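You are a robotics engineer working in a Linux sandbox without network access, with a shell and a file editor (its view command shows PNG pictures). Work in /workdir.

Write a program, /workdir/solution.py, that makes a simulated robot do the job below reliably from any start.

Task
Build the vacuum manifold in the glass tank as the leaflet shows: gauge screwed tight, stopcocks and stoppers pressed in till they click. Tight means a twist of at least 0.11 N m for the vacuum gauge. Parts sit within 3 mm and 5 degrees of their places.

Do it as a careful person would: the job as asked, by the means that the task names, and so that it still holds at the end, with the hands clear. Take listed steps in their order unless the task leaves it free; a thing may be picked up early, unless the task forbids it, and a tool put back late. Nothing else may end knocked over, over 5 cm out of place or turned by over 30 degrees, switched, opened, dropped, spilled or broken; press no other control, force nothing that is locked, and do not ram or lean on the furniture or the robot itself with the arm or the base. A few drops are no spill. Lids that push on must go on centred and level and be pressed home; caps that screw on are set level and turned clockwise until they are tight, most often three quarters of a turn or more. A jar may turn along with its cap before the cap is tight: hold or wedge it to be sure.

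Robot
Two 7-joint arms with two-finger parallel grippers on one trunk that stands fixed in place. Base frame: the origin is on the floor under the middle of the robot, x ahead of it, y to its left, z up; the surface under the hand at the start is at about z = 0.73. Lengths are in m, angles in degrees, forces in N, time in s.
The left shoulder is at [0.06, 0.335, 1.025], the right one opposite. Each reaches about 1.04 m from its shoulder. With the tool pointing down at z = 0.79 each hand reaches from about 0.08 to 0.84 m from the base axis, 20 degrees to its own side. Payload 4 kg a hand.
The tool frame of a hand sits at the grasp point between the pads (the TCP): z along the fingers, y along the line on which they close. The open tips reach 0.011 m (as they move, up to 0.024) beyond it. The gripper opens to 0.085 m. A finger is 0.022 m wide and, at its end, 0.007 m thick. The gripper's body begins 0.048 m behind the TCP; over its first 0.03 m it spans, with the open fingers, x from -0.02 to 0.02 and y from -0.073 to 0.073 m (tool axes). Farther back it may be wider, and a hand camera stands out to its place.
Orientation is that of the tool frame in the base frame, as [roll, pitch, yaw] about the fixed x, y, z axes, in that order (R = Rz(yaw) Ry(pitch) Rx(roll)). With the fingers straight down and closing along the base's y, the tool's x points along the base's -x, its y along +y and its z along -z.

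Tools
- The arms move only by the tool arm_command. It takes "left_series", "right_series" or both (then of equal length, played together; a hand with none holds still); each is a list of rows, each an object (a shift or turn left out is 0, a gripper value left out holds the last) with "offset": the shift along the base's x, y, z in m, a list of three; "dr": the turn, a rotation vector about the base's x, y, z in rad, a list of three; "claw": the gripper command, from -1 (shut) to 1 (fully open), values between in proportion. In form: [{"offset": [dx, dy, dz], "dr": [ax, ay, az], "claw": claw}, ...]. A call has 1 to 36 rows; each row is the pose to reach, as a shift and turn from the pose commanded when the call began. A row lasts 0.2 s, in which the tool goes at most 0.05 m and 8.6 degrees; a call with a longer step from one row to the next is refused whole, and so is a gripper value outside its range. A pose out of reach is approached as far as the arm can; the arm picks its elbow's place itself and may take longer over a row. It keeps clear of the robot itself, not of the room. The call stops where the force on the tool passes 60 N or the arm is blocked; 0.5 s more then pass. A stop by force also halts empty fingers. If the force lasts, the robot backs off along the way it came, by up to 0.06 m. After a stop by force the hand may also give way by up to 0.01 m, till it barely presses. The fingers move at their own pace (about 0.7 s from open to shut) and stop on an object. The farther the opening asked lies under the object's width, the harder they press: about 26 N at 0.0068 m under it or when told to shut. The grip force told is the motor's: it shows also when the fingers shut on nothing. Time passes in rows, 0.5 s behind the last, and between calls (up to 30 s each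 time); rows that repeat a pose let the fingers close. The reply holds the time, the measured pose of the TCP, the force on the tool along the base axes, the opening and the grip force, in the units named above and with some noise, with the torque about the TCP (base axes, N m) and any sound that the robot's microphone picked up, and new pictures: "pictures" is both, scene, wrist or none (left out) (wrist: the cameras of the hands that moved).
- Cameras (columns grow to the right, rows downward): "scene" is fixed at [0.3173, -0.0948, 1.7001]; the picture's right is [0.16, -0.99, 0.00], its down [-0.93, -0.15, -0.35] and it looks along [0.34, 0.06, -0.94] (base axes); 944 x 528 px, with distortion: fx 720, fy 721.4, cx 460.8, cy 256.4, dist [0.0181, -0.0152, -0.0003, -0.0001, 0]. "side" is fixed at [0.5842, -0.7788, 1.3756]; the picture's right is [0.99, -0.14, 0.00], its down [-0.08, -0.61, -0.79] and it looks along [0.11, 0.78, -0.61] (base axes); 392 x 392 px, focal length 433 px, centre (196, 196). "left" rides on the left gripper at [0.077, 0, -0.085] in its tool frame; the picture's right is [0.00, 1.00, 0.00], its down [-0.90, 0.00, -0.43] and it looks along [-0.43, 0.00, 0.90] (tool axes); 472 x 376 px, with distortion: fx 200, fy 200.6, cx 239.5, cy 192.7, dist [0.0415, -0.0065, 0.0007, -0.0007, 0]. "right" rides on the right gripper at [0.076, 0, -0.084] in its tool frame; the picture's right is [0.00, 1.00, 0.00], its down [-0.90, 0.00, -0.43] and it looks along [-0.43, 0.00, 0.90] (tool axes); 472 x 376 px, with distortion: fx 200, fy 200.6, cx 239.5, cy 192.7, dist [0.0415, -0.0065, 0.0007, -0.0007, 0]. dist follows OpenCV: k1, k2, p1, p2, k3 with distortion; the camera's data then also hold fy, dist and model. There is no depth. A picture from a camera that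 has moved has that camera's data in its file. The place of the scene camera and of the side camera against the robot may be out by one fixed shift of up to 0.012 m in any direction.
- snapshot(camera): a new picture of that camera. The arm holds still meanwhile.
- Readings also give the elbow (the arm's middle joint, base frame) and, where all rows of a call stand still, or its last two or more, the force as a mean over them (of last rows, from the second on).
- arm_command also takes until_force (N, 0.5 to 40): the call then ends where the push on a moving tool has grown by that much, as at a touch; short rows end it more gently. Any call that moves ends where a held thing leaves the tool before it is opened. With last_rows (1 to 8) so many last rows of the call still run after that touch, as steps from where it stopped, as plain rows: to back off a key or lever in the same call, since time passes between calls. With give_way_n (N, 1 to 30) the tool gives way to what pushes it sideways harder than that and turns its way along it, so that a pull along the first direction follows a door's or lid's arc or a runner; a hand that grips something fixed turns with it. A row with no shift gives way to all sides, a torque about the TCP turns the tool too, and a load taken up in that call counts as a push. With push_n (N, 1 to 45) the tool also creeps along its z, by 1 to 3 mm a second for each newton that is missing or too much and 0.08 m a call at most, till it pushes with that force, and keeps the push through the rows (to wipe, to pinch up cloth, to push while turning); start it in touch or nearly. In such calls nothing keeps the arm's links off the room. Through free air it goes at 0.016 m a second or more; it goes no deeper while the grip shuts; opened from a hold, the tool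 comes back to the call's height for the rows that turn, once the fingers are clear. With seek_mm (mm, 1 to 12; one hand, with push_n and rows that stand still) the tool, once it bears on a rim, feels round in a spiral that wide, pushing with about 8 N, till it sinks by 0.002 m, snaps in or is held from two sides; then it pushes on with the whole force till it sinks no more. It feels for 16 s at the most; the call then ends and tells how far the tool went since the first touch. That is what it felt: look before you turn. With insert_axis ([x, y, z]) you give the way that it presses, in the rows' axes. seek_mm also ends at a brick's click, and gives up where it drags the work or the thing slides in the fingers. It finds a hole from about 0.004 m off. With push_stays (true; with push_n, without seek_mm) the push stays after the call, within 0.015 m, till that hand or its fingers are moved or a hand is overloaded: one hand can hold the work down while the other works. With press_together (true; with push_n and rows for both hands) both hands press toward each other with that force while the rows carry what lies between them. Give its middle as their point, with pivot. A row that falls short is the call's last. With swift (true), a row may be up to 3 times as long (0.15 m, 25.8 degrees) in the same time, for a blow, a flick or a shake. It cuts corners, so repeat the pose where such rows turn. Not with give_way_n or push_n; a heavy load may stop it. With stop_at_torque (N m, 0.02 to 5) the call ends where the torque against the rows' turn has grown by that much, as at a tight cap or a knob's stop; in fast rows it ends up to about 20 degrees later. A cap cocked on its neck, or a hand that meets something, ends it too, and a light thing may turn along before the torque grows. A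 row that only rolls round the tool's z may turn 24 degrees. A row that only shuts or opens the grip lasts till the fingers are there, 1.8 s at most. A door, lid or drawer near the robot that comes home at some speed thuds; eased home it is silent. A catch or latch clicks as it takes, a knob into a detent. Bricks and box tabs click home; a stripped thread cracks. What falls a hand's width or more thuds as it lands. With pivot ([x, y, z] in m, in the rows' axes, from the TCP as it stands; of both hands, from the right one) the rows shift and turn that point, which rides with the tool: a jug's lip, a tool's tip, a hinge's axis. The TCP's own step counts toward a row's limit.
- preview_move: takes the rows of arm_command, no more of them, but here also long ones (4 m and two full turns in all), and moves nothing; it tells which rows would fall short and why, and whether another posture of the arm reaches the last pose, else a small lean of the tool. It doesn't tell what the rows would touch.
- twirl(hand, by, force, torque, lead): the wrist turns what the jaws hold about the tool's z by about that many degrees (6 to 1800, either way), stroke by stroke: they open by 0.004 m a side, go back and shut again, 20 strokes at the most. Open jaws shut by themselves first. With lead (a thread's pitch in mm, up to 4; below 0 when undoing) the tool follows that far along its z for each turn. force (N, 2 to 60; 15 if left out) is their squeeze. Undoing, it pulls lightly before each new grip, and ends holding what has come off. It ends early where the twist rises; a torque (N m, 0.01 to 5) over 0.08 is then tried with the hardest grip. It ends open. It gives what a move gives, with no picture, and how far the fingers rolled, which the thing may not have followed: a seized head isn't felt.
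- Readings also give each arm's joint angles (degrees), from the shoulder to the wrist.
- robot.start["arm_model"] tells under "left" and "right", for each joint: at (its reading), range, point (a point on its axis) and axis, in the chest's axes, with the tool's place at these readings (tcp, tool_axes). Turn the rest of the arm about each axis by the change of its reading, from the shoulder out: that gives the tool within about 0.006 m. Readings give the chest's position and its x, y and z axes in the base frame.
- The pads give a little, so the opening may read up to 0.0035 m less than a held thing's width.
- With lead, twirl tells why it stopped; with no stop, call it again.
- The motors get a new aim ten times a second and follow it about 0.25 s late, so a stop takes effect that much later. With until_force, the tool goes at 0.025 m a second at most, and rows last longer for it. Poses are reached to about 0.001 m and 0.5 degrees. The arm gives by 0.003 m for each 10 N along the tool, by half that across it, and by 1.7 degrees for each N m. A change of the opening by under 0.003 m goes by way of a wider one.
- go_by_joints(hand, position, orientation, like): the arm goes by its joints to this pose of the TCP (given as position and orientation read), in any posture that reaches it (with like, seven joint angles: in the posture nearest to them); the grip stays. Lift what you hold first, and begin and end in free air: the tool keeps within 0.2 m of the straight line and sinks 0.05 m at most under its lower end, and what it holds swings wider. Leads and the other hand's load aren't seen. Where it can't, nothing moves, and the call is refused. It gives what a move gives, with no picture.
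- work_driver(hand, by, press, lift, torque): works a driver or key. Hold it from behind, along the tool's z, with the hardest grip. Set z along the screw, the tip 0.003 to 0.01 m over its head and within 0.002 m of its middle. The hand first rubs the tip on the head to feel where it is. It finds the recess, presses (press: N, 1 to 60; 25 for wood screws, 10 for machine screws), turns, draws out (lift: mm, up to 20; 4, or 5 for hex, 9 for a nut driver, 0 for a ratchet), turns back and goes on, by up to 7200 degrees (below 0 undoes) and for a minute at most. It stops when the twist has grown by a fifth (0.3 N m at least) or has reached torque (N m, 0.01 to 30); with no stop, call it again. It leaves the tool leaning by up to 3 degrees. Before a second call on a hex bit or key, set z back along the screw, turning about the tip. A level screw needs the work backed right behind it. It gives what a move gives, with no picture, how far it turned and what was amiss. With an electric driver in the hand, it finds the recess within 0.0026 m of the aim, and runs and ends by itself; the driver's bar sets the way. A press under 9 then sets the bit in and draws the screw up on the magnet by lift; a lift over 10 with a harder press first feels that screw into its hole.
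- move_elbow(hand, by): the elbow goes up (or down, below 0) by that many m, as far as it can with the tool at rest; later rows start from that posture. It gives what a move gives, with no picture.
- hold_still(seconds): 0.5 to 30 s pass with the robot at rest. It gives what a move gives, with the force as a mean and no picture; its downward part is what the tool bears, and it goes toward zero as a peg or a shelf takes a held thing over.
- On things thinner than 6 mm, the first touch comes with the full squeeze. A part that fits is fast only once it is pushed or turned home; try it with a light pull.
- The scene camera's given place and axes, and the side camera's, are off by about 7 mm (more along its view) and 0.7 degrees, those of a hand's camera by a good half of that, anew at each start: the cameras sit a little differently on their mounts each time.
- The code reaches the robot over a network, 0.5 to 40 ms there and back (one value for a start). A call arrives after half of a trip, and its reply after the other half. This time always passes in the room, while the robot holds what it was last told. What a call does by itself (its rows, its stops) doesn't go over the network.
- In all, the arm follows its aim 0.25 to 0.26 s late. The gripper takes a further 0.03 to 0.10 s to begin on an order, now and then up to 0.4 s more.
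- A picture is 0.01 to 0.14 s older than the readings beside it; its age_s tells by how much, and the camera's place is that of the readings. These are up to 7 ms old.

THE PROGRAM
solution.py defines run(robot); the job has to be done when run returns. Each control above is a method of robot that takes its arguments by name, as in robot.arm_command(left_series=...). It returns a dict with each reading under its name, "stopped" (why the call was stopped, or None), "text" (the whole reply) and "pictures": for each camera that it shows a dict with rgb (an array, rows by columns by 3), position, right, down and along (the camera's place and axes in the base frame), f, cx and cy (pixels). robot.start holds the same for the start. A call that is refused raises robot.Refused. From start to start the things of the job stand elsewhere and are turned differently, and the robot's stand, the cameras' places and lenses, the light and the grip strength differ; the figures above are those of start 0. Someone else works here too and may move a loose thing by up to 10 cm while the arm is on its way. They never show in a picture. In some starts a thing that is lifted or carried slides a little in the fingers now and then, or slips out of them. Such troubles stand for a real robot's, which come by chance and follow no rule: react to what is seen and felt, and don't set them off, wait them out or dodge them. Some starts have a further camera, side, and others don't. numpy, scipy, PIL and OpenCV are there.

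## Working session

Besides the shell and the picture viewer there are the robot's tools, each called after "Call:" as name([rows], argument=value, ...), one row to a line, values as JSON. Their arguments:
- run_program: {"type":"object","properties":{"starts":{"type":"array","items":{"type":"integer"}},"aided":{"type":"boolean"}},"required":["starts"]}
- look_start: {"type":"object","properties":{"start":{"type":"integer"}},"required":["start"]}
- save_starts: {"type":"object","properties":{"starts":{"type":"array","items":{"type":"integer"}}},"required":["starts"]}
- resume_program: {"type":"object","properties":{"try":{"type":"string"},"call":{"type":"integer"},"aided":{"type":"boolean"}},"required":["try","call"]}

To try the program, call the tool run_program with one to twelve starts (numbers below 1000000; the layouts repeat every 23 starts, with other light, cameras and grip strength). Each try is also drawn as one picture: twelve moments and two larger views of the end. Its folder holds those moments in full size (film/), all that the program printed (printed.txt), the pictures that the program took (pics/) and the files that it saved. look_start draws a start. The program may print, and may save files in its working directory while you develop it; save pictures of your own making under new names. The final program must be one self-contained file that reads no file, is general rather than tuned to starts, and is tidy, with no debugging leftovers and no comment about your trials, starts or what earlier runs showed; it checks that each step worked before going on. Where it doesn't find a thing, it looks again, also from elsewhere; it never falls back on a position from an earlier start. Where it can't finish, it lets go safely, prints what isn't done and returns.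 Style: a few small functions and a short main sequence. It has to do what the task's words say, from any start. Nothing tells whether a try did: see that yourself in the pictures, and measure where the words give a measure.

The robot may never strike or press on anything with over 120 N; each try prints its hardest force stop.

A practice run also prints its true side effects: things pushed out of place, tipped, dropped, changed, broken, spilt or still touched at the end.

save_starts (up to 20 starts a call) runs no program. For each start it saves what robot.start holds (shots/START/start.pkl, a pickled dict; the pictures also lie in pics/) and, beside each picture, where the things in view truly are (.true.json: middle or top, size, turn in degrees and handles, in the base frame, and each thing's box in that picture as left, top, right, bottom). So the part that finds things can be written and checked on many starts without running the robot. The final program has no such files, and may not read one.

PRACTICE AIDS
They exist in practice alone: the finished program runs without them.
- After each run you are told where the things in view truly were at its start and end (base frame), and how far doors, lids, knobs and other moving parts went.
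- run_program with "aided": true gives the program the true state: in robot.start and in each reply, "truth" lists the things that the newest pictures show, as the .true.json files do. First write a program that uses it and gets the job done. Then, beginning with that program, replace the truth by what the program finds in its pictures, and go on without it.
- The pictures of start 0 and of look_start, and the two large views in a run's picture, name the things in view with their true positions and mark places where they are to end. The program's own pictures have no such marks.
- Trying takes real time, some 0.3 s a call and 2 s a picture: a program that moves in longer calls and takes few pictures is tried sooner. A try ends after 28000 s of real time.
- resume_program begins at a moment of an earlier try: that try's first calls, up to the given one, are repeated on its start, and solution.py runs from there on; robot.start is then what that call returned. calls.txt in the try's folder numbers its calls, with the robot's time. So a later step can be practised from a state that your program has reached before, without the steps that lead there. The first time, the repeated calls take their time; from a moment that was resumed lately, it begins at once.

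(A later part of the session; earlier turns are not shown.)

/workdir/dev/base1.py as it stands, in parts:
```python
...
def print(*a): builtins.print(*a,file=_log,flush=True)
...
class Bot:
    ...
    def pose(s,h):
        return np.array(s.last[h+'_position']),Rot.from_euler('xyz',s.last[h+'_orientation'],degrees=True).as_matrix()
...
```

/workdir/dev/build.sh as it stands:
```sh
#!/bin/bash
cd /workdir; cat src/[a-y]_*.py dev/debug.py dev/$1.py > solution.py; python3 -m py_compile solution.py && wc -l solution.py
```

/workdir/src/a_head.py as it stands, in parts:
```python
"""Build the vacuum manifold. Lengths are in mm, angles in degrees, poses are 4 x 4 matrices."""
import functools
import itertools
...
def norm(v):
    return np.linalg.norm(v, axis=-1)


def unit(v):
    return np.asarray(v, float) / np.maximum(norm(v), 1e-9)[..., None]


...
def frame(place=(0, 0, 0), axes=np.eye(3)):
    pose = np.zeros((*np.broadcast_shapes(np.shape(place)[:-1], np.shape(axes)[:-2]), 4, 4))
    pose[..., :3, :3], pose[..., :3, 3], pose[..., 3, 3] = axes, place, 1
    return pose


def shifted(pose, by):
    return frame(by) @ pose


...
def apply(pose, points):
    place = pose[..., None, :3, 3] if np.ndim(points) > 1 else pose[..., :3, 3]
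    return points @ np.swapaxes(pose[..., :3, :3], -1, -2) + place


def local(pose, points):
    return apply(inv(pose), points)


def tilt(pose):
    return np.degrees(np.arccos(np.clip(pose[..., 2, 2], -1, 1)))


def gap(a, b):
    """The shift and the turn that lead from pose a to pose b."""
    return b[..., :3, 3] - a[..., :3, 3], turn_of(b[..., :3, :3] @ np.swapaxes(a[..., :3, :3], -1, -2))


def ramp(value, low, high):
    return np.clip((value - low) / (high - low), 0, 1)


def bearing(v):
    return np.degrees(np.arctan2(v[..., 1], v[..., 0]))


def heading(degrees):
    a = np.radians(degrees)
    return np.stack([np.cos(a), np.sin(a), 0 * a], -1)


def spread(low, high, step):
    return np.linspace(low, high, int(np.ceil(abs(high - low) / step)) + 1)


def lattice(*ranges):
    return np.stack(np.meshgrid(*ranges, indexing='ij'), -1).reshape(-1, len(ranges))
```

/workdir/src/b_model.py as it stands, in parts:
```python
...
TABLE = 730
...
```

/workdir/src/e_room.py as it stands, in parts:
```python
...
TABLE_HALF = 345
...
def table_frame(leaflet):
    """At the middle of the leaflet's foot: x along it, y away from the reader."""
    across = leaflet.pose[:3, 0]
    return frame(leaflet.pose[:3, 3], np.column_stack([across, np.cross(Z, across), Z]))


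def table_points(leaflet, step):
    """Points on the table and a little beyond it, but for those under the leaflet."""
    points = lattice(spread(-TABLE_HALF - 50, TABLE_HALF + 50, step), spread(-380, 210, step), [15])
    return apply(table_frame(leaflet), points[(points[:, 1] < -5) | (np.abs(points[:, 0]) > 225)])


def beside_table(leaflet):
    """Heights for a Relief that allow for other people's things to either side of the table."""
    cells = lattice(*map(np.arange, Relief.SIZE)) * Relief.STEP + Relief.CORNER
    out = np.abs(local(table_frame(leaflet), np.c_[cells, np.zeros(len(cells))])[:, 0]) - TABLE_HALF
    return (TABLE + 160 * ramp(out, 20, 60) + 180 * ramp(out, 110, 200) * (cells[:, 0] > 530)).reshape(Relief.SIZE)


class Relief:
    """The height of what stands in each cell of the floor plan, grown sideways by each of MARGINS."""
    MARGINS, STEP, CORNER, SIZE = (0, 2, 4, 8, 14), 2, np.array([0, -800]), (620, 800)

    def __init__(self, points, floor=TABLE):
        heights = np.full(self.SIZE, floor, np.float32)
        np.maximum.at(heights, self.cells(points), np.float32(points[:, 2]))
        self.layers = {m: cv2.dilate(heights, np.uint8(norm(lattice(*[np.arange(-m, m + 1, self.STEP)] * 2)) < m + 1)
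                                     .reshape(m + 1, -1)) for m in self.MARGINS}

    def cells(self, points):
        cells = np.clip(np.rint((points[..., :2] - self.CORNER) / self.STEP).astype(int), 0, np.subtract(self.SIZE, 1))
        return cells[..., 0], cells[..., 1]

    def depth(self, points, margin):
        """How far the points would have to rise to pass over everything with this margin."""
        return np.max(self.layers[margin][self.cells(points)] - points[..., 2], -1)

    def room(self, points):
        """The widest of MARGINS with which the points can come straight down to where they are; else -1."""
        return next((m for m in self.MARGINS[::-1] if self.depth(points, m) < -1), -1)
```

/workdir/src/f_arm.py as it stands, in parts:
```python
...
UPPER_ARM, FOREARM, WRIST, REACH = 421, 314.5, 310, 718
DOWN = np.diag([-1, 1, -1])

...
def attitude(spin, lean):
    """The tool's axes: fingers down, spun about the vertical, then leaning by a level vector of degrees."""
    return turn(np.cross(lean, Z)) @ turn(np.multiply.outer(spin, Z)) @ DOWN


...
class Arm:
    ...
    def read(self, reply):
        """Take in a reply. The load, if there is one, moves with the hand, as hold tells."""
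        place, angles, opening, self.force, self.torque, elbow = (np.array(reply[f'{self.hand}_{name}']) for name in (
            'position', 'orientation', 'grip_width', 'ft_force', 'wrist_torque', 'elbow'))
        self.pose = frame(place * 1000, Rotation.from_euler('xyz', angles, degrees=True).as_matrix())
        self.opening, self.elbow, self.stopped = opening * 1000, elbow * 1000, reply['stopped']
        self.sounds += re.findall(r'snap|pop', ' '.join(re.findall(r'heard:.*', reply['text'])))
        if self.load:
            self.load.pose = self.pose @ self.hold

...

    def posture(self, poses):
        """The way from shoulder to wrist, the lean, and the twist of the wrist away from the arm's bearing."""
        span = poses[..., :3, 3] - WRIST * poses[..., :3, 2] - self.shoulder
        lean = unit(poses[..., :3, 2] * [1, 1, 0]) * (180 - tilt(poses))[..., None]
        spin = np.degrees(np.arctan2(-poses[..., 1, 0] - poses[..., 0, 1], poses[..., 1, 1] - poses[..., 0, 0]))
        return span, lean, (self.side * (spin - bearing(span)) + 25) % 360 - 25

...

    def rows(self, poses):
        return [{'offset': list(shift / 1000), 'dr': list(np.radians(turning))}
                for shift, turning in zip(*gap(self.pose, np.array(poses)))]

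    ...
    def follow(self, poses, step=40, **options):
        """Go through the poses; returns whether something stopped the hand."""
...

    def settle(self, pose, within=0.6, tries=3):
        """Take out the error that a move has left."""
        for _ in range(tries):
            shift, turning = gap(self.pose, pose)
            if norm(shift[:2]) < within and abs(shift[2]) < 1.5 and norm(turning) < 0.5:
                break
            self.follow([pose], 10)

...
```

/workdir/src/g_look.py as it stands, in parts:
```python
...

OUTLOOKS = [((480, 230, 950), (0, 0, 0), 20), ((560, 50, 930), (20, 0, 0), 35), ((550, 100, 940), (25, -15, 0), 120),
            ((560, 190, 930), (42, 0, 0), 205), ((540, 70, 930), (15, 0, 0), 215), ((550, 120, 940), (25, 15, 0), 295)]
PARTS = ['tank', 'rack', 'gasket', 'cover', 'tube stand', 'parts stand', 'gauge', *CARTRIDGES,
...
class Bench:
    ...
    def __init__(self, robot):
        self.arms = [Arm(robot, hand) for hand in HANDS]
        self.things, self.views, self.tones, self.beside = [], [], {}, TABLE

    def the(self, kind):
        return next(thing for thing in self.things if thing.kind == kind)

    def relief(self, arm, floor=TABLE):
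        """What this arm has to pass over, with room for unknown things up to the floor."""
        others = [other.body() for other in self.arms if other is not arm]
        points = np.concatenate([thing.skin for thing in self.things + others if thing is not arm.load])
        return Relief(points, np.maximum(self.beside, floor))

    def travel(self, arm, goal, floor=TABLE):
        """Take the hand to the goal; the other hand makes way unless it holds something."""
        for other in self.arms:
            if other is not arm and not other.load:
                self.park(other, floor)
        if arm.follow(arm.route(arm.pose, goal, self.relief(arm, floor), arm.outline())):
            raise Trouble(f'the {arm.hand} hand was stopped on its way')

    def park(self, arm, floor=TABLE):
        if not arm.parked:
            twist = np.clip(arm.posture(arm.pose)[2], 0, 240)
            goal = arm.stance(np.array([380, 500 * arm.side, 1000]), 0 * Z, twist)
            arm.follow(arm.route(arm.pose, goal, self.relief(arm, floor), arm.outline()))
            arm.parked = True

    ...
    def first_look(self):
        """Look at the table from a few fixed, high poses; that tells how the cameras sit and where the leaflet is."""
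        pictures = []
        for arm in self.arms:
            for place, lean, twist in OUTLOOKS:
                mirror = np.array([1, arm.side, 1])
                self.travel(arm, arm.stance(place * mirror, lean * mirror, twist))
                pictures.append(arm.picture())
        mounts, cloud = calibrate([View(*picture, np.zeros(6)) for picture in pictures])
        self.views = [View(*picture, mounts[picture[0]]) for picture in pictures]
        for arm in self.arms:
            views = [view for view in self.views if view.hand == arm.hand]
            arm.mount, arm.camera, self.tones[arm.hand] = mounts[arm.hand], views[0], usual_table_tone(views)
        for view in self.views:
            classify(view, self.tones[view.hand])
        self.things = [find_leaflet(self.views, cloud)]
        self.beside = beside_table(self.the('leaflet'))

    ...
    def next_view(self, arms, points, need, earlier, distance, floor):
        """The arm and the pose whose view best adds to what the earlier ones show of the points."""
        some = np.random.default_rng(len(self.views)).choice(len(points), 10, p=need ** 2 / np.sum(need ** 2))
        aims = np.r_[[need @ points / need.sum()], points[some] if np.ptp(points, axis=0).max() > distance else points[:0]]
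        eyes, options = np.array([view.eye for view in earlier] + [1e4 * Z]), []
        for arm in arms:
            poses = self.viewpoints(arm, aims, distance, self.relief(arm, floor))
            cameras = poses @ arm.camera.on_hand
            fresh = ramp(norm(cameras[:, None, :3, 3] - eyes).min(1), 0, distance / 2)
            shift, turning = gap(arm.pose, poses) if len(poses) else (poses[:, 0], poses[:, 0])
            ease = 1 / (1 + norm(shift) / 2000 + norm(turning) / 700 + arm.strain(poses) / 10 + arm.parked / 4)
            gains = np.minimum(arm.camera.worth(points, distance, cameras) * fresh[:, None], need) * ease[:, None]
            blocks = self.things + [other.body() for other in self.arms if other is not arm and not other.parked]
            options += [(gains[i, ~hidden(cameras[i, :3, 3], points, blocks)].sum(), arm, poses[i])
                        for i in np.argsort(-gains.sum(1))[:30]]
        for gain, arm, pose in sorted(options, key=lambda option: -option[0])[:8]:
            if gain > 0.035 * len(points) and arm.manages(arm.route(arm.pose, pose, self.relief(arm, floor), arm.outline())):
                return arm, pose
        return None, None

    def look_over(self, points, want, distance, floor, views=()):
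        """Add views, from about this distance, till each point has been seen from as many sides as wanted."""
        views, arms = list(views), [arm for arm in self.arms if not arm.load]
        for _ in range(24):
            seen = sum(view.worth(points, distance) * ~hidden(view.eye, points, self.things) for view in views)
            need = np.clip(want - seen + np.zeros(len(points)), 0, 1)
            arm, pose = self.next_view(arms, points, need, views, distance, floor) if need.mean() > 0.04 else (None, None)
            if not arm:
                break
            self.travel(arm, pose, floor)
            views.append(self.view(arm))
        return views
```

```bash
cd /workdir; grep -v snap runs/019_start20/log.txt | cut -c1-330 | head -36; grep -v snap runs/019_start1/log.txt | cut -c1-250| tail -14
```

```text
[1 2]    r arm 8 p [ 379.5 -495.8 1002.1] w 85.4 F [0.2, 0.8, 0.3] Mz 0.04
[2 4]    l arm 4 p [480.3 230.6 948.5] w 85.0 F [-0.6, -0.7, 0.4] Mz 0.02
[4 5]    l arm 6 p [559.2  47.5 930.2] w 85.0 F [-0.1, -1.0, 0.3] Mz 0.02
[6 9]    l arm 14 p [551.  101.6 941.4] w 85.0 F [-0.2, -0.8, 0.0] Mz -0.01 q [  7  23 -20 108  13  20  47] el 1.41
[8 11]    l arm 11 p [558.3 189.4 930. ] w 85.0 F [-0.3, -0.4, -0.8] Mz -0.01 q [ 57  23  41 126  -2  -4 -20] el 1.41
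[10 13]    l arm 5 p [538.4  69.1 930. ] w 85.0 F [0.9, 0.4, 0.3] Mz -0.01
[12 16]    l arm 11 p [552.4 120.8 939.9] w 85.0 F [0.2, 0.5, 0.4] Mz -0.03 q [ 73  38  57  97 -10  42 -96] el 1.35
[14 19]    l arm 12 p [ 381.3  499.9 1001. ] w 85.0 F [-0.8, 0.2, -0.1] Mz 0.0 q [ 21  15  63 105 -15  68 -40] el 1.43
[15 21]    r arm 9 p [ 479.4 -233.5  948.3] w 85.4 F [-0.7, -0.7, 0.4] Mz 0.0 q [-26  37 -63  96  34  69 128] el 1.36
[17 24]    r arm 7 p [559.3 -48.2 928.8] w 85.4 F [-0.2, -0.1, -0.5] Mz -0.03
[19 28]    r arm 14 p [ 551.6 -103.2  940.6] w 85.4 F [1.0, 0.2, 0.3] Mz 0.02 q [ -5  26 -38 108  34  24  29] el 1.4
[21 31]    r arm 12 p [ 560.5 -188.1  930.4] w 85.4 F [-0.6, -0.8, -0.1] Mz 0.0 q [ 61  25  47 126  28  -4 -52] el 1.4
[23 33]    r arm 5 p [538.6 -70.3 932.7] w 85.4 F [-0.1, -0.1, 0.2] Mz -0.01
[25 35]    r arm 11 p [ 551.5 -121.7  937.8] w 85.4 F [-0.6, -0.4, 0.0] Mz -0.01 q [  64   33   41   97    6   42 -111] el 1.38
[26 35] mounts [ 0.8 -3.1 -6.4 -0.2 -0.2 -0.4] [ 1.  -0.2  0.5  0.3  0.2  0. ] leaflet [753.   81.5 730. ]
[28 39]    r arm 8 p [ 804.1 -180.2  885.2] w 85.4 F [0.0, -0.4, 0.0] Mz 0.0
[31 44]    r arm 21 p [ 861.3 -134.7  899.1] w 85.4 F [0.2, 0.5, -0.4] Mz -0.02 q [24 62 -2 45 47 51 68] el 1.22
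[34 48]    r arm 17 p [276.7  52.7 939.7] w 85.4 F [-0.1, 0.2, 0.1] Mz -0.01 q [ 57  27 -25  99  37  65  65] el 1.4
[37 52]    r arm 16 p [ 382.8 -501.2 1001.1] w 85.4 F [0.5, 0.2, 0.0] Mz 0.01 q [ -9  10  22 103  -4  66  95] el 1.44
[38 54]    l arm 7 p [552.  448.3 934.9] w 85.0 F [-0.4, 0.0, 0.4] Mz -0.03
[41 56]    l arm 10 p [575.  452.4 975.6] w 85.0 F [0.2, -0.8, -1.2] Mz 0.03 q [  4  34  50  88 -52  75 -51] el 1.37 stops so far: 1, the hardest at 62 N stopped in row 6 (left hand): the force on the tool passed its limit at 62 N (the readings are from after the stop); the commanded pose is now the measured one
[41 56] Traceback (most recent call last):
  File "solution.py", line 1010, in run
    b.look_over(table_points(b.the('leaflet'), 30), 3, 300, TABLE + 120, b.views)
    ~~~~~~~~~~~^^^^^^^^^^^^^^^^^^^^^^^^^^^^^^^^^^^^^^^^^^^^^^^^^^^^^^^^^^^^^^^^^^
  File "solution.py", line 977, in look_over
    self.travel(arm, pose, floor)
    ~~~~~~~~~~~^^^^^^^^^^^^^^^^^^
  File "solution.py", line 904, in travel
    raise Trouble(f'the {arm.hand} hand was stopped on its way')
<run_path>.Trouble: the left hand was stopped on its way

[33 40]    r arm 18 p [666.4 278.9 897.1] w 85.3 F [-0.4, 0.4, -0.5] Mz -0.02 q [ 34  70   6  28 -48  58 -85] el 1.17
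[35 40]   preview left hand would fall short: row 5, 6, 7, 8, 9, 10, 11, 12, 13, 14, 15, 16, 17, 18, 19, 20, 21, 22, 23, 24, 25, 26, 27, 28, 29, 30, 31, 32, 33, 34, 35, 36 (row 5: joint 6, 7 at its end (1 is at the shoulder); short by 0.012 m and 3.0
[36 40]   preview left hand would fall short: row 9, 10, 11, 12, 13, 14, 15, 16, 17, 18, 19, 20, 21, 22, 23, 24, 25, 26, 27, 28, 29, 30, 31, 32, 33, 34 (row 9: joint 6, 7 at its end (1 is at the shoulder); short by 0.008 m and 1.0 degrees; another po
[37 40]   preview left hand would fall short: row 6, 7, 8, 9, 10, 11, 12, 13, 14, 15, 16, 17, 18, 19, 20, 21, 22, 23, 24, 25, 26, 27, 28, 29, 30, 31, 32, 33, 34 (row 6: joint 6, 7 at its end (1 is at the shoulder); short by 0.003 m and 0.0 degrees; a
[39 44]    r arm 15 p [ 834.5 -249.2  934.9] w 85.3 F [-0.1, 1.2, -0.1] Mz 0.01 q [  3  63  15  26 -30  76 -40] el 1.21
[41 44]   preview left hand would fall short: row 6, 7, 8, 9, 10, 11, 12, 13, 14, 15, 16, 17, 18, 19, 20, 21, 22, 23, 24, 25, 26, 27, 28, 29, 30, 31 (row 6: joint 6, 7 at its end (1 is at the shoulder); short by 0.006 m and 1.0 degrees; another postu
[42 44]   preview left hand would fall short: row 6, 7, 8, 9, 10, 11, 12, 13, 14, 15, 16, 17, 18, 19, 20, 21, 22, 23, 24, 25, 26, 27, 28, 29, 30, 31 (row 6: joint 6, 7 at its end (1 is at the shoulder); short by 0.006 m and 1.0 degrees; another postu
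[43 44]   preview left hand would fall short: row 6, 7, 8, 9, 10, 11, 12, 13, 14, 15, 16, 17, 18, 19, 20, 21, 22, 23, 24, 25, 26, 27, 28, 29, 30, 31 (row 6: joint 6, 7 at its end (1 is at the shoulder); short by 0.009 m and 1.0 degrees; another postu
[44 44]   preview left hand would fall short: row 6, 7, 8, 9, 10, 11, 12, 13, 14, 15, 16, 17, 18, 19, 20, 21, 22, 23, 24, 25, 26, 27, 28, 29, 30, 31 (row 6: joint 6, 7 at its end (1 is at the shoulder); short by 0.009 m and 1.0 degrees; another postu
[45 44]   preview left hand would fall short: row 8, 9, 10, 11, 12, 13, 14, 15, 16, 17, 18, 19, 20, 21, 22, 23, 24, 25, 26, 27, 28, 29, 30, 31 (row 8: joint 6, 7 at its end (1 is at the shoulder); short by 0.008 m and 0.0 degrees; another posture of 
[46 44]   preview left hand would fall short: row 8, 9, 10, 11, 12, 13, 14, 15, 16, 17, 18, 19, 20, 21, 22, 23, 24, 25, 26, 27, 28, 29, 30, 31 (row 8: joint 6, 7 at its end (1 is at the shoulder); short by 0.008 m and 0.0 degrees; another posture of 
[47 44]   preview left hand would fall short: row 6, 7, 8, 9, 10, 11, 12, 13, 14, 15, 16, 17, 18, 19, 20, 21, 22, 23, 24, 25, 26, 27, 28, 29, 30, 31, 32, 33 (row 6: joint 6, 7 at its end (1 is at the shoulder); short by 0.004 m and 0.0 degrees; anoth
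[48 44]   preview left hand would fall short: row 6, 7, 8, 9, 10, 11, 12, 13, 14, 15, 16, 17, 18, 19, 20, 21, 22, 23, 24, 25, 26, 27, 28, 29, 30, 31, 32, 33 (row 6: joint 6, 7 at its end (1 is at the shoulder); short by 0.004 m and 0.0 degrees; anoth
[49 49]    r arm 17 p [ 378.  -499.1  998.8] w 85.3 F [-0.2, -0.8, -0.5] Mz 0.0 q [ -1  10  32 105  -6  65 -38] el 1.44
```

View /workdir/runs/019_start20/film.png

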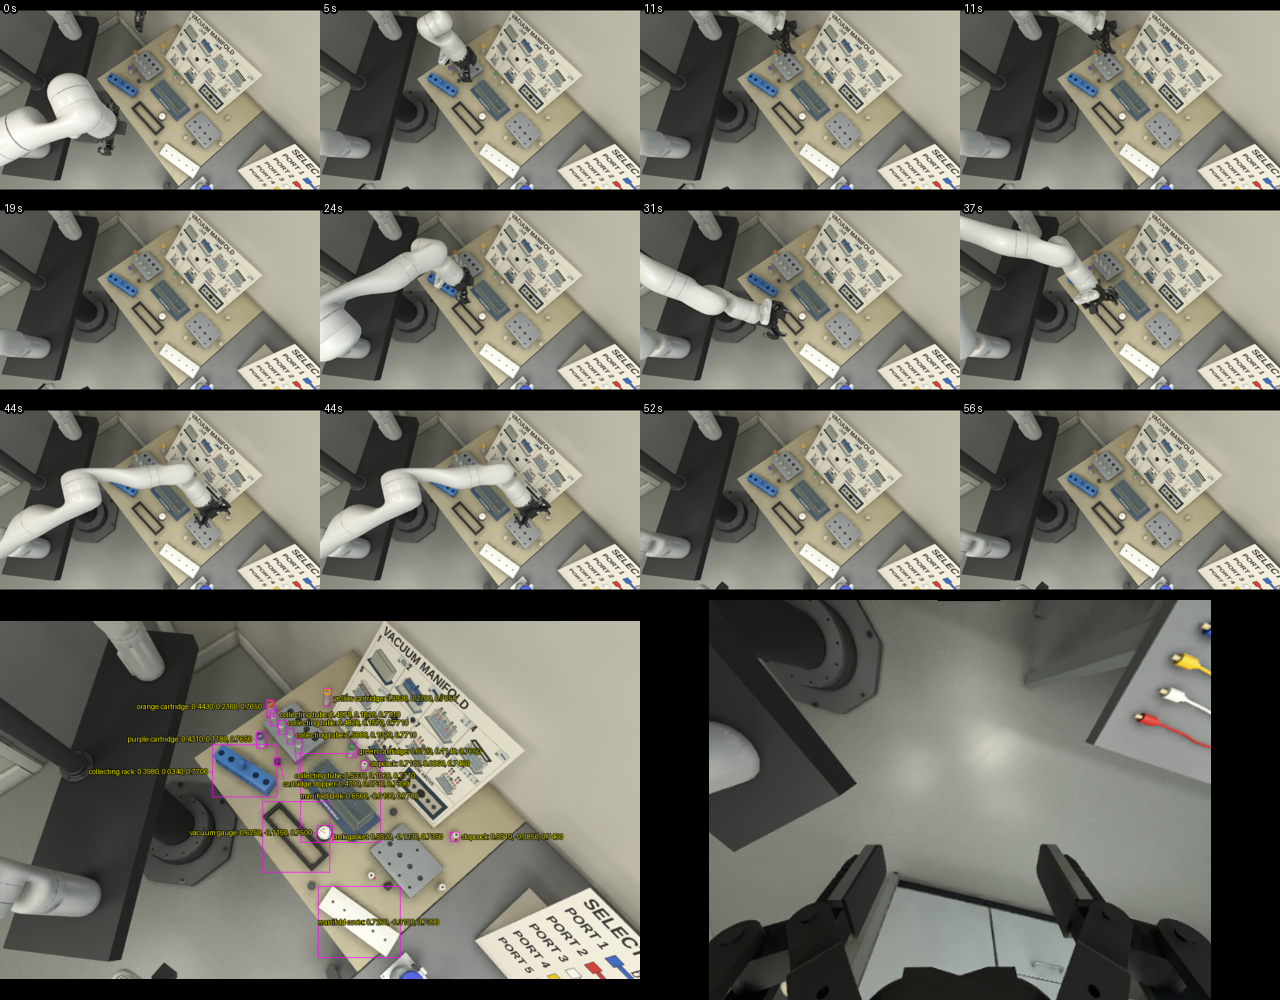

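```bash
cd /workdir; grep -v snap runs/019_start1/log.txt | cut -c1-200| head -19; grep -v snap runs/019_start21/log.txt | cut -c1-420| sed -n '6,8p;15,24p'
```

```text
[1 4]    r arm 11 p [ 381.7 -500.9  998.6] w 85.3 F [-0.4, 0.4, -0.3] Mz -0.02 q [-34  10  -6 103   1  65 150] el 1.44
[2 5]    l arm 5 p [483.6 231.7 950.4] w 85.4 F [-0.1, -0.2, -0.3] Mz 0.02
[4 7]    l arm 6 p [557.   45.4 926.6] w 85.4 F [0.0, -0.4, 0.3] Mz 0.03
[6 9]    l arm 14 p [554.4  60.2 931. ] w 85.4 F [0.3, -0.4, -0.3] Mz 0.0 q [  74   77  114   97  -86   94 -175] el 1.11 left hand out of reach, approached as far as the arm can: row 4 (row 4: joint 7
[8 10]    l arm 21 p [554.4  60.4 931.1] w 85.4 F [0.7, -0.4, -0.5] Mz 0.01 q [  74   77  114   97  -86   94 -175] el 1.11 left hand out of reach, approached as far as the arm can: row 1 (row 1: joint
[10 10]    l arm 21 p [554.4  60.4 931.1] w 85.4 F [0.4, -0.2, 0.4] Mz -0.01 q [  74   77  114   97  -86   94 -175] el 1.11 left hand out of reach, approached as far as the arm can: row 1 (row 1: join
[12 11]    l arm 30 p [554.4  60.4 931.1] w 85.4 F [1.0, -0.4, -0.1] Mz 0.01 q [  74   77  114   97  -86   94 -175] el 1.11 left hand out of reach, approached as far as the arm can: row 1 (row 1: join
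[14 14]    l arm 13 p [379.4 502.8 998.8] w 85.4 F [0.7, -0.4, -0.5] Mz 0.0 q [  24   56  115  105  -50  101 -169] el 1.25
[15 17]    r arm 9 p [ 477.7 -229.4  952.9] w 85.3 F [0.1, -1.3, -0.3] Mz -0.03 q [ -4  24 -25  96  12  62 149] el 1.41
[17 19]    r arm 6 p [560.4 -51.9 925.9] w 85.3 F [-0.4, 0.2, 0.1] Mz -0.03
[19 23]    r arm 14 p [551.7 -98.6 942.7] w 85.3 F [0.8, 0.2, -0.5] Mz 0.02 q [ 17  21  -7 108  -2  20  62] el 1.42
[21 26]    r arm 11 p [ 559.  -189.4  930.3] w 85.3 F [0.0, 0.7, -0.5] Mz 0.0 q [ 55  23  38 126 -22  -4   0] el 1.41
[23 27]    r arm 5 p [540.1 -69.7 925.3] w 85.3 F [0.4, 0.4, 0.1] Mz -0.01
[25 30]    r arm 11 p [ 550.6 -120.2  944.7] w 85.3 F [-0.4, 0.4, -0.6] Mz 0.01 q [ 78  43  69  97 -23  46 -86] el 1.32
[26 30] mounts [ 0.  -0.  -0.  -0.   0.4  0.2] [ 1.9 -1.  -2.7 -0.  -0.2  0.1] leaflet [839.8  76.4 730. ]
[27 30]   preview left hand would fall short: row 8, 9, 10, 11, 12, 13, 14, 15, 16, 17, 18, 19, 20, 21, 22, 23, 24 (row 8: joint 6, 7 at its end (1 is at the shoulder); short by 0.004 m and 0.0 degree
[28 30]   preview left hand would fall short: row 8, 9, 10, 11, 12, 13, 14, 15, 16, 17, 18, 19, 20, 21, 22, 23, 24, 25, 26 (row 8: joint 6, 7 at its end (1 is at the shoulder); short by 0.016 m and 1.
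[30 36]    r arm 17 p [631.9 280.2 881.9] w 85.3 F [0.5, 0.6, 0.7] Mz 0.04 q [48 55  3 65 -9 14  7] el 1.26
[33 40]    r arm 18 p [666.4 278.9 897.1] w 85.3 F [-0.4, 0.4, -0.5] Mz -0.02 q [ 34  70   6  28 -48  58 -85] el 1.17
[10 10]    l arm 21 p [556.4  59.4 931.9] w 85.3 F [0.5, 0.1, -0.2] Mz 0.0 q [  74   75  112   97  -84   92 -175] el 1.12 left hand out of reach, approached as far as the arm can: row 1 (row 1: joint 7 at its end (1 is at the shoulder); short by 0.001 m and 8.0 degrees)
[12 11]    l arm 30 p [556.4  59.4 931.8] w 85.3 F [-0.6, 0.2, -0.1] Mz 0.03 q [  74   75  112   97  -84   92 -175] el 1.12 left hand out of reach, approached as far as the arm can: row 1 (row 1: joint 7 at its end (1 is at the shoulder); short by 0.002 m and 8.0 degrees)
[14 14]    l arm 13 p [ 379.5  500.7 1000.6] w 85.3 F [0.1, -0.7, 0.2] Mz 0.0 q [  25   55  115  105  -50  100 -170] el 1.26
[26 29] mounts [ 0.  -0.  -0.   0.3  0.1 -0.1] [-1.1  0.1  7.4  0.7 -0.4  0.1] leaflet [781.7  69.6 730. ]
[27 29]   preview left hand would fall short: row 8, 9, 10, 11, 12, 13, 14, 15, 16, 17, 18, 19 (row 8: joint 6, 7 at its end (1 is at the shoulder); short by 0.015 m and 2.0 degrees; another posture of the arm reaches the last pose)
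[28 29]   preview left hand would fall short: row 9, 10, 11, 12, 13, 14, 15, 16, 17 (row 9: joint 6, 7 at its end (1 is at the shoulder); short by 0.009 m and 1.0 degrees; another posture of the arm reaches the last pose)
[30 33]    r arm 11 p [640.4 251.4 897.4] w 85.0 F [-0.3, -0.1, 0.5] Mz -0.02 q [ 42  64  31  46 -75  62 -70] el 1.2
[33 38]    r arm 22 p [620.3 247.  893.7] w 85.0 F [0.5, -0.3, 0.4] Mz 0.03 q [ 40  61  20  52 -68  57  93] el 1.23
[35 38]   preview left hand would fall short: row 8, 9, 10, 11 (row 8: joint 6, 7 at its end (1 is at the shoulder); short by 0.014 m and 4.0 degrees; another posture of the arm reaches the last pose)
[36 38]   preview left hand would fall short: row 10, 11, 12, 13, 14, 15, 16 (row 10: joint 6, 7 at its end (1 is at the shoulder); short by 0.004 m and 2.0 degrees; another posture of the arm reaches the last pose)
[38 41]    r arm 5 p [488.6 281.7 942.8] w 85.0 F [-0.3, 0.5, 0.1] Mz -0.04
[41 45]    r arm 17 p [ 825.4 -236.1  898.7] w 85.0 F [0.4, 0.5, -0.6] Mz 0.0 q [39 60 45 63 -2 36 90] el 1.23
[43 45]   preview left hand would fall short: row 5, 6, 7, 8, 9, 10, 11, 12, 13, 14, 15, 16, 17, 18, 19, 20, 21, 22, 23, 24, 25, 26, 27, 28, 29, 30 (row 5: joint 6, 7 at its end (1 is at the shoulder); short by 0.006 m and 2.0 degrees; another posture of the arm reaches the last pose)
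```

```bash
cd /workdir; python3 - <<'E'
s=open('src/e_room.py').read()
a=s.index('def beside_table'); b=s.index('class Relief')
s=s[:a]+'''def surroundings(leaflet):
    """Heights for a Relief: the wall behind the table, and that with room for other people's things beside it."""
    cells = lattice(*map(np.arange, Relief.SIZE), [0]) * Relief.STEP + [*Relief.CORNER, 0]
    across, back, _ = local(table_frame(leaflet), cells).T
    out, wall = np.abs(across) - TABLE_HALF, TABLE + 2000 * (back > 205)
    beside = wall + 160 * ramp(out, 20, 60) + 180 * ramp(out, 110, 200) * (cells[:, 0] > 530)
    return wall.reshape(Relief.SIZE), beside.reshape(Relief.SIZE)


'''+s[b:]
s=s.replace("spread(-380, 210, step)","spread(-380, 190, step)")
open('src/e_room.py','w').write(s)

s=open('src/f_arm.py').read()
s=s.replace('''        place, angles, opening, self.force, self.torque, elbow = (np.array(reply[f'{self.hand}_{name}']) for name in (
            'position', 'orientation', 'grip_width', 'ft_force', 'wrist_torque', 'elbow'))''','''        place, angles, opening, self.force, self.torque, self.joints = (
            np.array(reply[f'{self.hand}_{name}'])
            for name in ('position', 'orientation', 'grip_width', 'ft_force', 'wrist_torque', 'joint angles'))''')
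s=s.replace("self.opening, self.elbow, self.stopped = opening * 1000, elbow * 1000, reply['stopped']","self.opening, self.stopped = opening * 1000, reply['stopped']")
a=s.index('    def posture'); b=s.index('    def rows')
s=s[:a]+'''    def posture(self, poses, about=160):
        """The way from shoulder to wrist, the lean, and the twist of the wrist away from the arm's bearing."""
        span = poses[..., :3, 3] - WRIST * poses[..., :3, 2] - self.shoulder
        lean = unit(poses[..., :3, 2] * [1, 1, 0]) * (180 - tilt(poses))[..., None]
        spin = np.degrees(np.arctan2(-poses[..., 1, 0] - poses[..., 0, 1], poses[..., 1, 1] - poses[..., 0, 0]))
        return span, lean, (self.side * (spin - bearing(span)) - about + 180) % 360 + about - 180

    def stance(self, place, lean, twist):
        span = place - WRIST * attitude(0, lean)[..., 2] - self.shoulder
        return frame(place, attitude(bearing(span) + self.side * twist, lean))

    def strain(self, poses):
        """How near the poses are to the arm's limits: 0 is easy, beyond 1 is out of reach."""
        span, _, twist = self.posture(poses)
        far, along = norm(span), poses[..., :3, 2]
        slope = np.arcsin(span[..., 2] / far) - np.arccos(np.clip(
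            (far ** 2 + FOREARM ** 2 - UPPER_ARM ** 2) / (2 * far * FOREARM), -1, 1))
        bend = np.degrees(slope - np.arctan2(along[..., 2], np.sum(along * heading(bearing(span)), -1)))
        return np.max([0 * far, 1 + (far - REACH) / 60, (400 - far) / 80, (bend - 97) / 13, (30 - bend) / 20,
                       (np.abs(twist - 160) - 125) / 25, (-self.side * span[..., 1] - 400) / 130], 0)

    def drawn_in(self, poses, least):
        """The poses moved toward the shoulder by so much, or by more where they are out of reach."""
        span = self.posture(poses)[0]
        excess = norm(span[:, :2]) - np.sqrt(np.maximum(REACH ** 2 - span[:, 2] ** 2, 300 ** 2))
        return shifted(poses, -heading(bearing(span)) * np.maximum(excess, least)[:, None])

    def route(self, goal, relief):
        """Poses that lead the hand and its load over all that is in the way to the goal."""
        ends, outline = np.array([self.pose, goal]), self.outline()
        span, lean, twist = self.posture(ends, np.array([np.clip(165 - self.joints[6], 90, 250), 160]))
        spin = bearing(span) + self.side * twist
        effort = max(norm(gap(*ends)[0]) / 15, (np.ptp(spin) + norm(lean[1] - lean[0])) / 6, 1)
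        shares = np.c_[spread(1, 0, 1 / effort), spread(0, 1, 1 / effort)]
        poses = frame(shares @ ends[:, :3, 3], attitude(shares @ spin, shares @ lean))
        for _ in range(15):
            rise = np.maximum(relief.depth(apply(poses, outline), 14) + 15, 0)
            heights = poses[:, 2, 3] + ndimage.maximum_filter1d(rise * (rise < 380), 3)
            poses[:, 2, 3] = np.minimum(np.maximum.accumulate(heights), np.maximum.accumulate(heights[::-1])[::-1])
            poses = self.drawn_in(poses, 15 * ndimage.maximum_filter1d(rise >= 380, 5))
            if rise.max() < 1:
                break
        return np.concatenate([poses, [goal]])

'''+s[b:]
s=s.replace('''    def settle(self''','''    def tidy_posture(self):
        """Bring elbow and wrist back to their usual posture, with the hand where it is."""
        if np.abs(self.joints - USUAL_JOINTS)[2:6].max() > 60:
            angles = Rotation.from_matrix(self.pose[:3, :3]).as_euler('xyz', degrees=True)
            with contextlib.suppress(self.robot.Refused):
                self.read(self.robot.go_by_joints(hand=self.hand, position=list(self.pose[:3, 3] / 1000),
                                                  orientation=list(angles), like=[*USUAL_JOINTS[:6], self.joints[6]]))

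    def settle(self''')
s=s.replace("DOWN = np.diag","USUAL_JOINTS = (-10, 10, -10, 105, 0, 65, 0)\nDOWN = np.diag")
open('src/f_arm.py','w').write(s)
s=open('src/a_head.py').read()
s=s.replace("import functools","import contextlib\nimport functools")
open('src/a_head.py','w').write(s)

s=open('src/g_look.py').read()
s=s.replace("arm.route(arm.pose, goal, self.relief(arm, floor), arm.outline())","arm.route(goal, self.relief(arm, floor))").replace("arm.route(arm.pose, pose, self.relief(arm, floor), arm.outline())","arm.route(pose, self.relief(arm, floor))")
s=s.replace('''            twist = np.clip(arm.posture(arm.pose)[2], 0, 240)
            goal = arm.stance(np.array([380, 500 * arm.side, 1000]), 0 * Z, twist)
            arm.follow(arm.route(goal, self.relief(arm, floor)))
''','''            goal = arm.stance(np.array([330, 460 * arm.side, 1010]), 0 * Z, np.clip(165 - arm.joints[6], 60, 200))
            arm.follow(arm.route(goal, self.relief(arm, floor)))
            arm.tidy_posture()
''')
s=s.replace("self.beside = beside_table(self.the('leaflet'))","self.wall, self.beside = surroundings(self.the('leaflet'))")
s=s.replace("self.things, self.views, self.tones, self.beside = [], [], {}, TABLE","self.things, self.views, self.tones, self.wall, self.beside = [], [], {}, TABLE, TABLE")
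s=s.replace("0.035 * len","0.02 * len").replace("need.mean() > 0.04","need.mean() > 0.03")
s=s.replace('''OUTLOOKS = [((480, 230, 950), (0, 0, 0), 20), ((560, 50, 930), (20, 0, 0), 35), ((550, 100, 940), (25, -15, 0), 120),
            ((560, 190, 930), (42, 0, 0), 205), ((540, 70, 930), (15, 0, 0), 215), ((550, 120, 940), (25, 15, 0), 295)]''','''OUTLOOKS = [((480, 230, 950), (0, 0, 0), 30), ((560, 40, 930), (20, 0, 0), 45), ((590, 100, 945), (22, -12, 0), 120),
            ((610, 50, 945), (36, 0, 0), 215), ((520, 130, 930), (10, 0, 0), 215), ((560, 100, 940), (20, 15, 0), 290)]''')
open('src/g_look.py','w').write(s)
E
cd dev; cat >> t16.py <<'E'
a=b.arms[0]; print([round(float(a.strain(a.stance(np.array(p),np.array(l),t))),2) for p,l,t in OUTLOOKS])
E
python3 t16.py | tail -16; cd ..; dev/build.sh m1
```

```text
1.699716329574585
right 25 [ 610.89 -204.66  937.71] top 940.0 42
right 25 [ 659.75 -305.14  935.51] top 937.0 47
right 20 [ 720.07 -290.01  935.78] top 935.0 52
right 20 [ 777.37 -275.65  936.04] top 936.0 56
right 15 [780.74 248.39 905.  ] top 936.0 60
right 11 [595.5  260.59 897.19] top 907.0 62
right 27 [ 330. -460. 1010.] top 1010.0 68
left 6 [508.22 442.3  936.03] top 1010.0 70
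left 12 [823.11 342.21 934.56] top 939.0 73
left 14 [ 330.  460. 1010.] top 1010.0 76
right 5 [ 405.04 -404.85  937.07] top 1010.0 78
right 13 [ 823.05 -253.76  901.58] top 937.0 81
right 22 [ 410.05 -181.8   941.32] top 941.0 86
21 3.1272523403167725
[0.2, 0.0, 0.0, 0.36, 0.0, 0.2]
1029 solution.py
```

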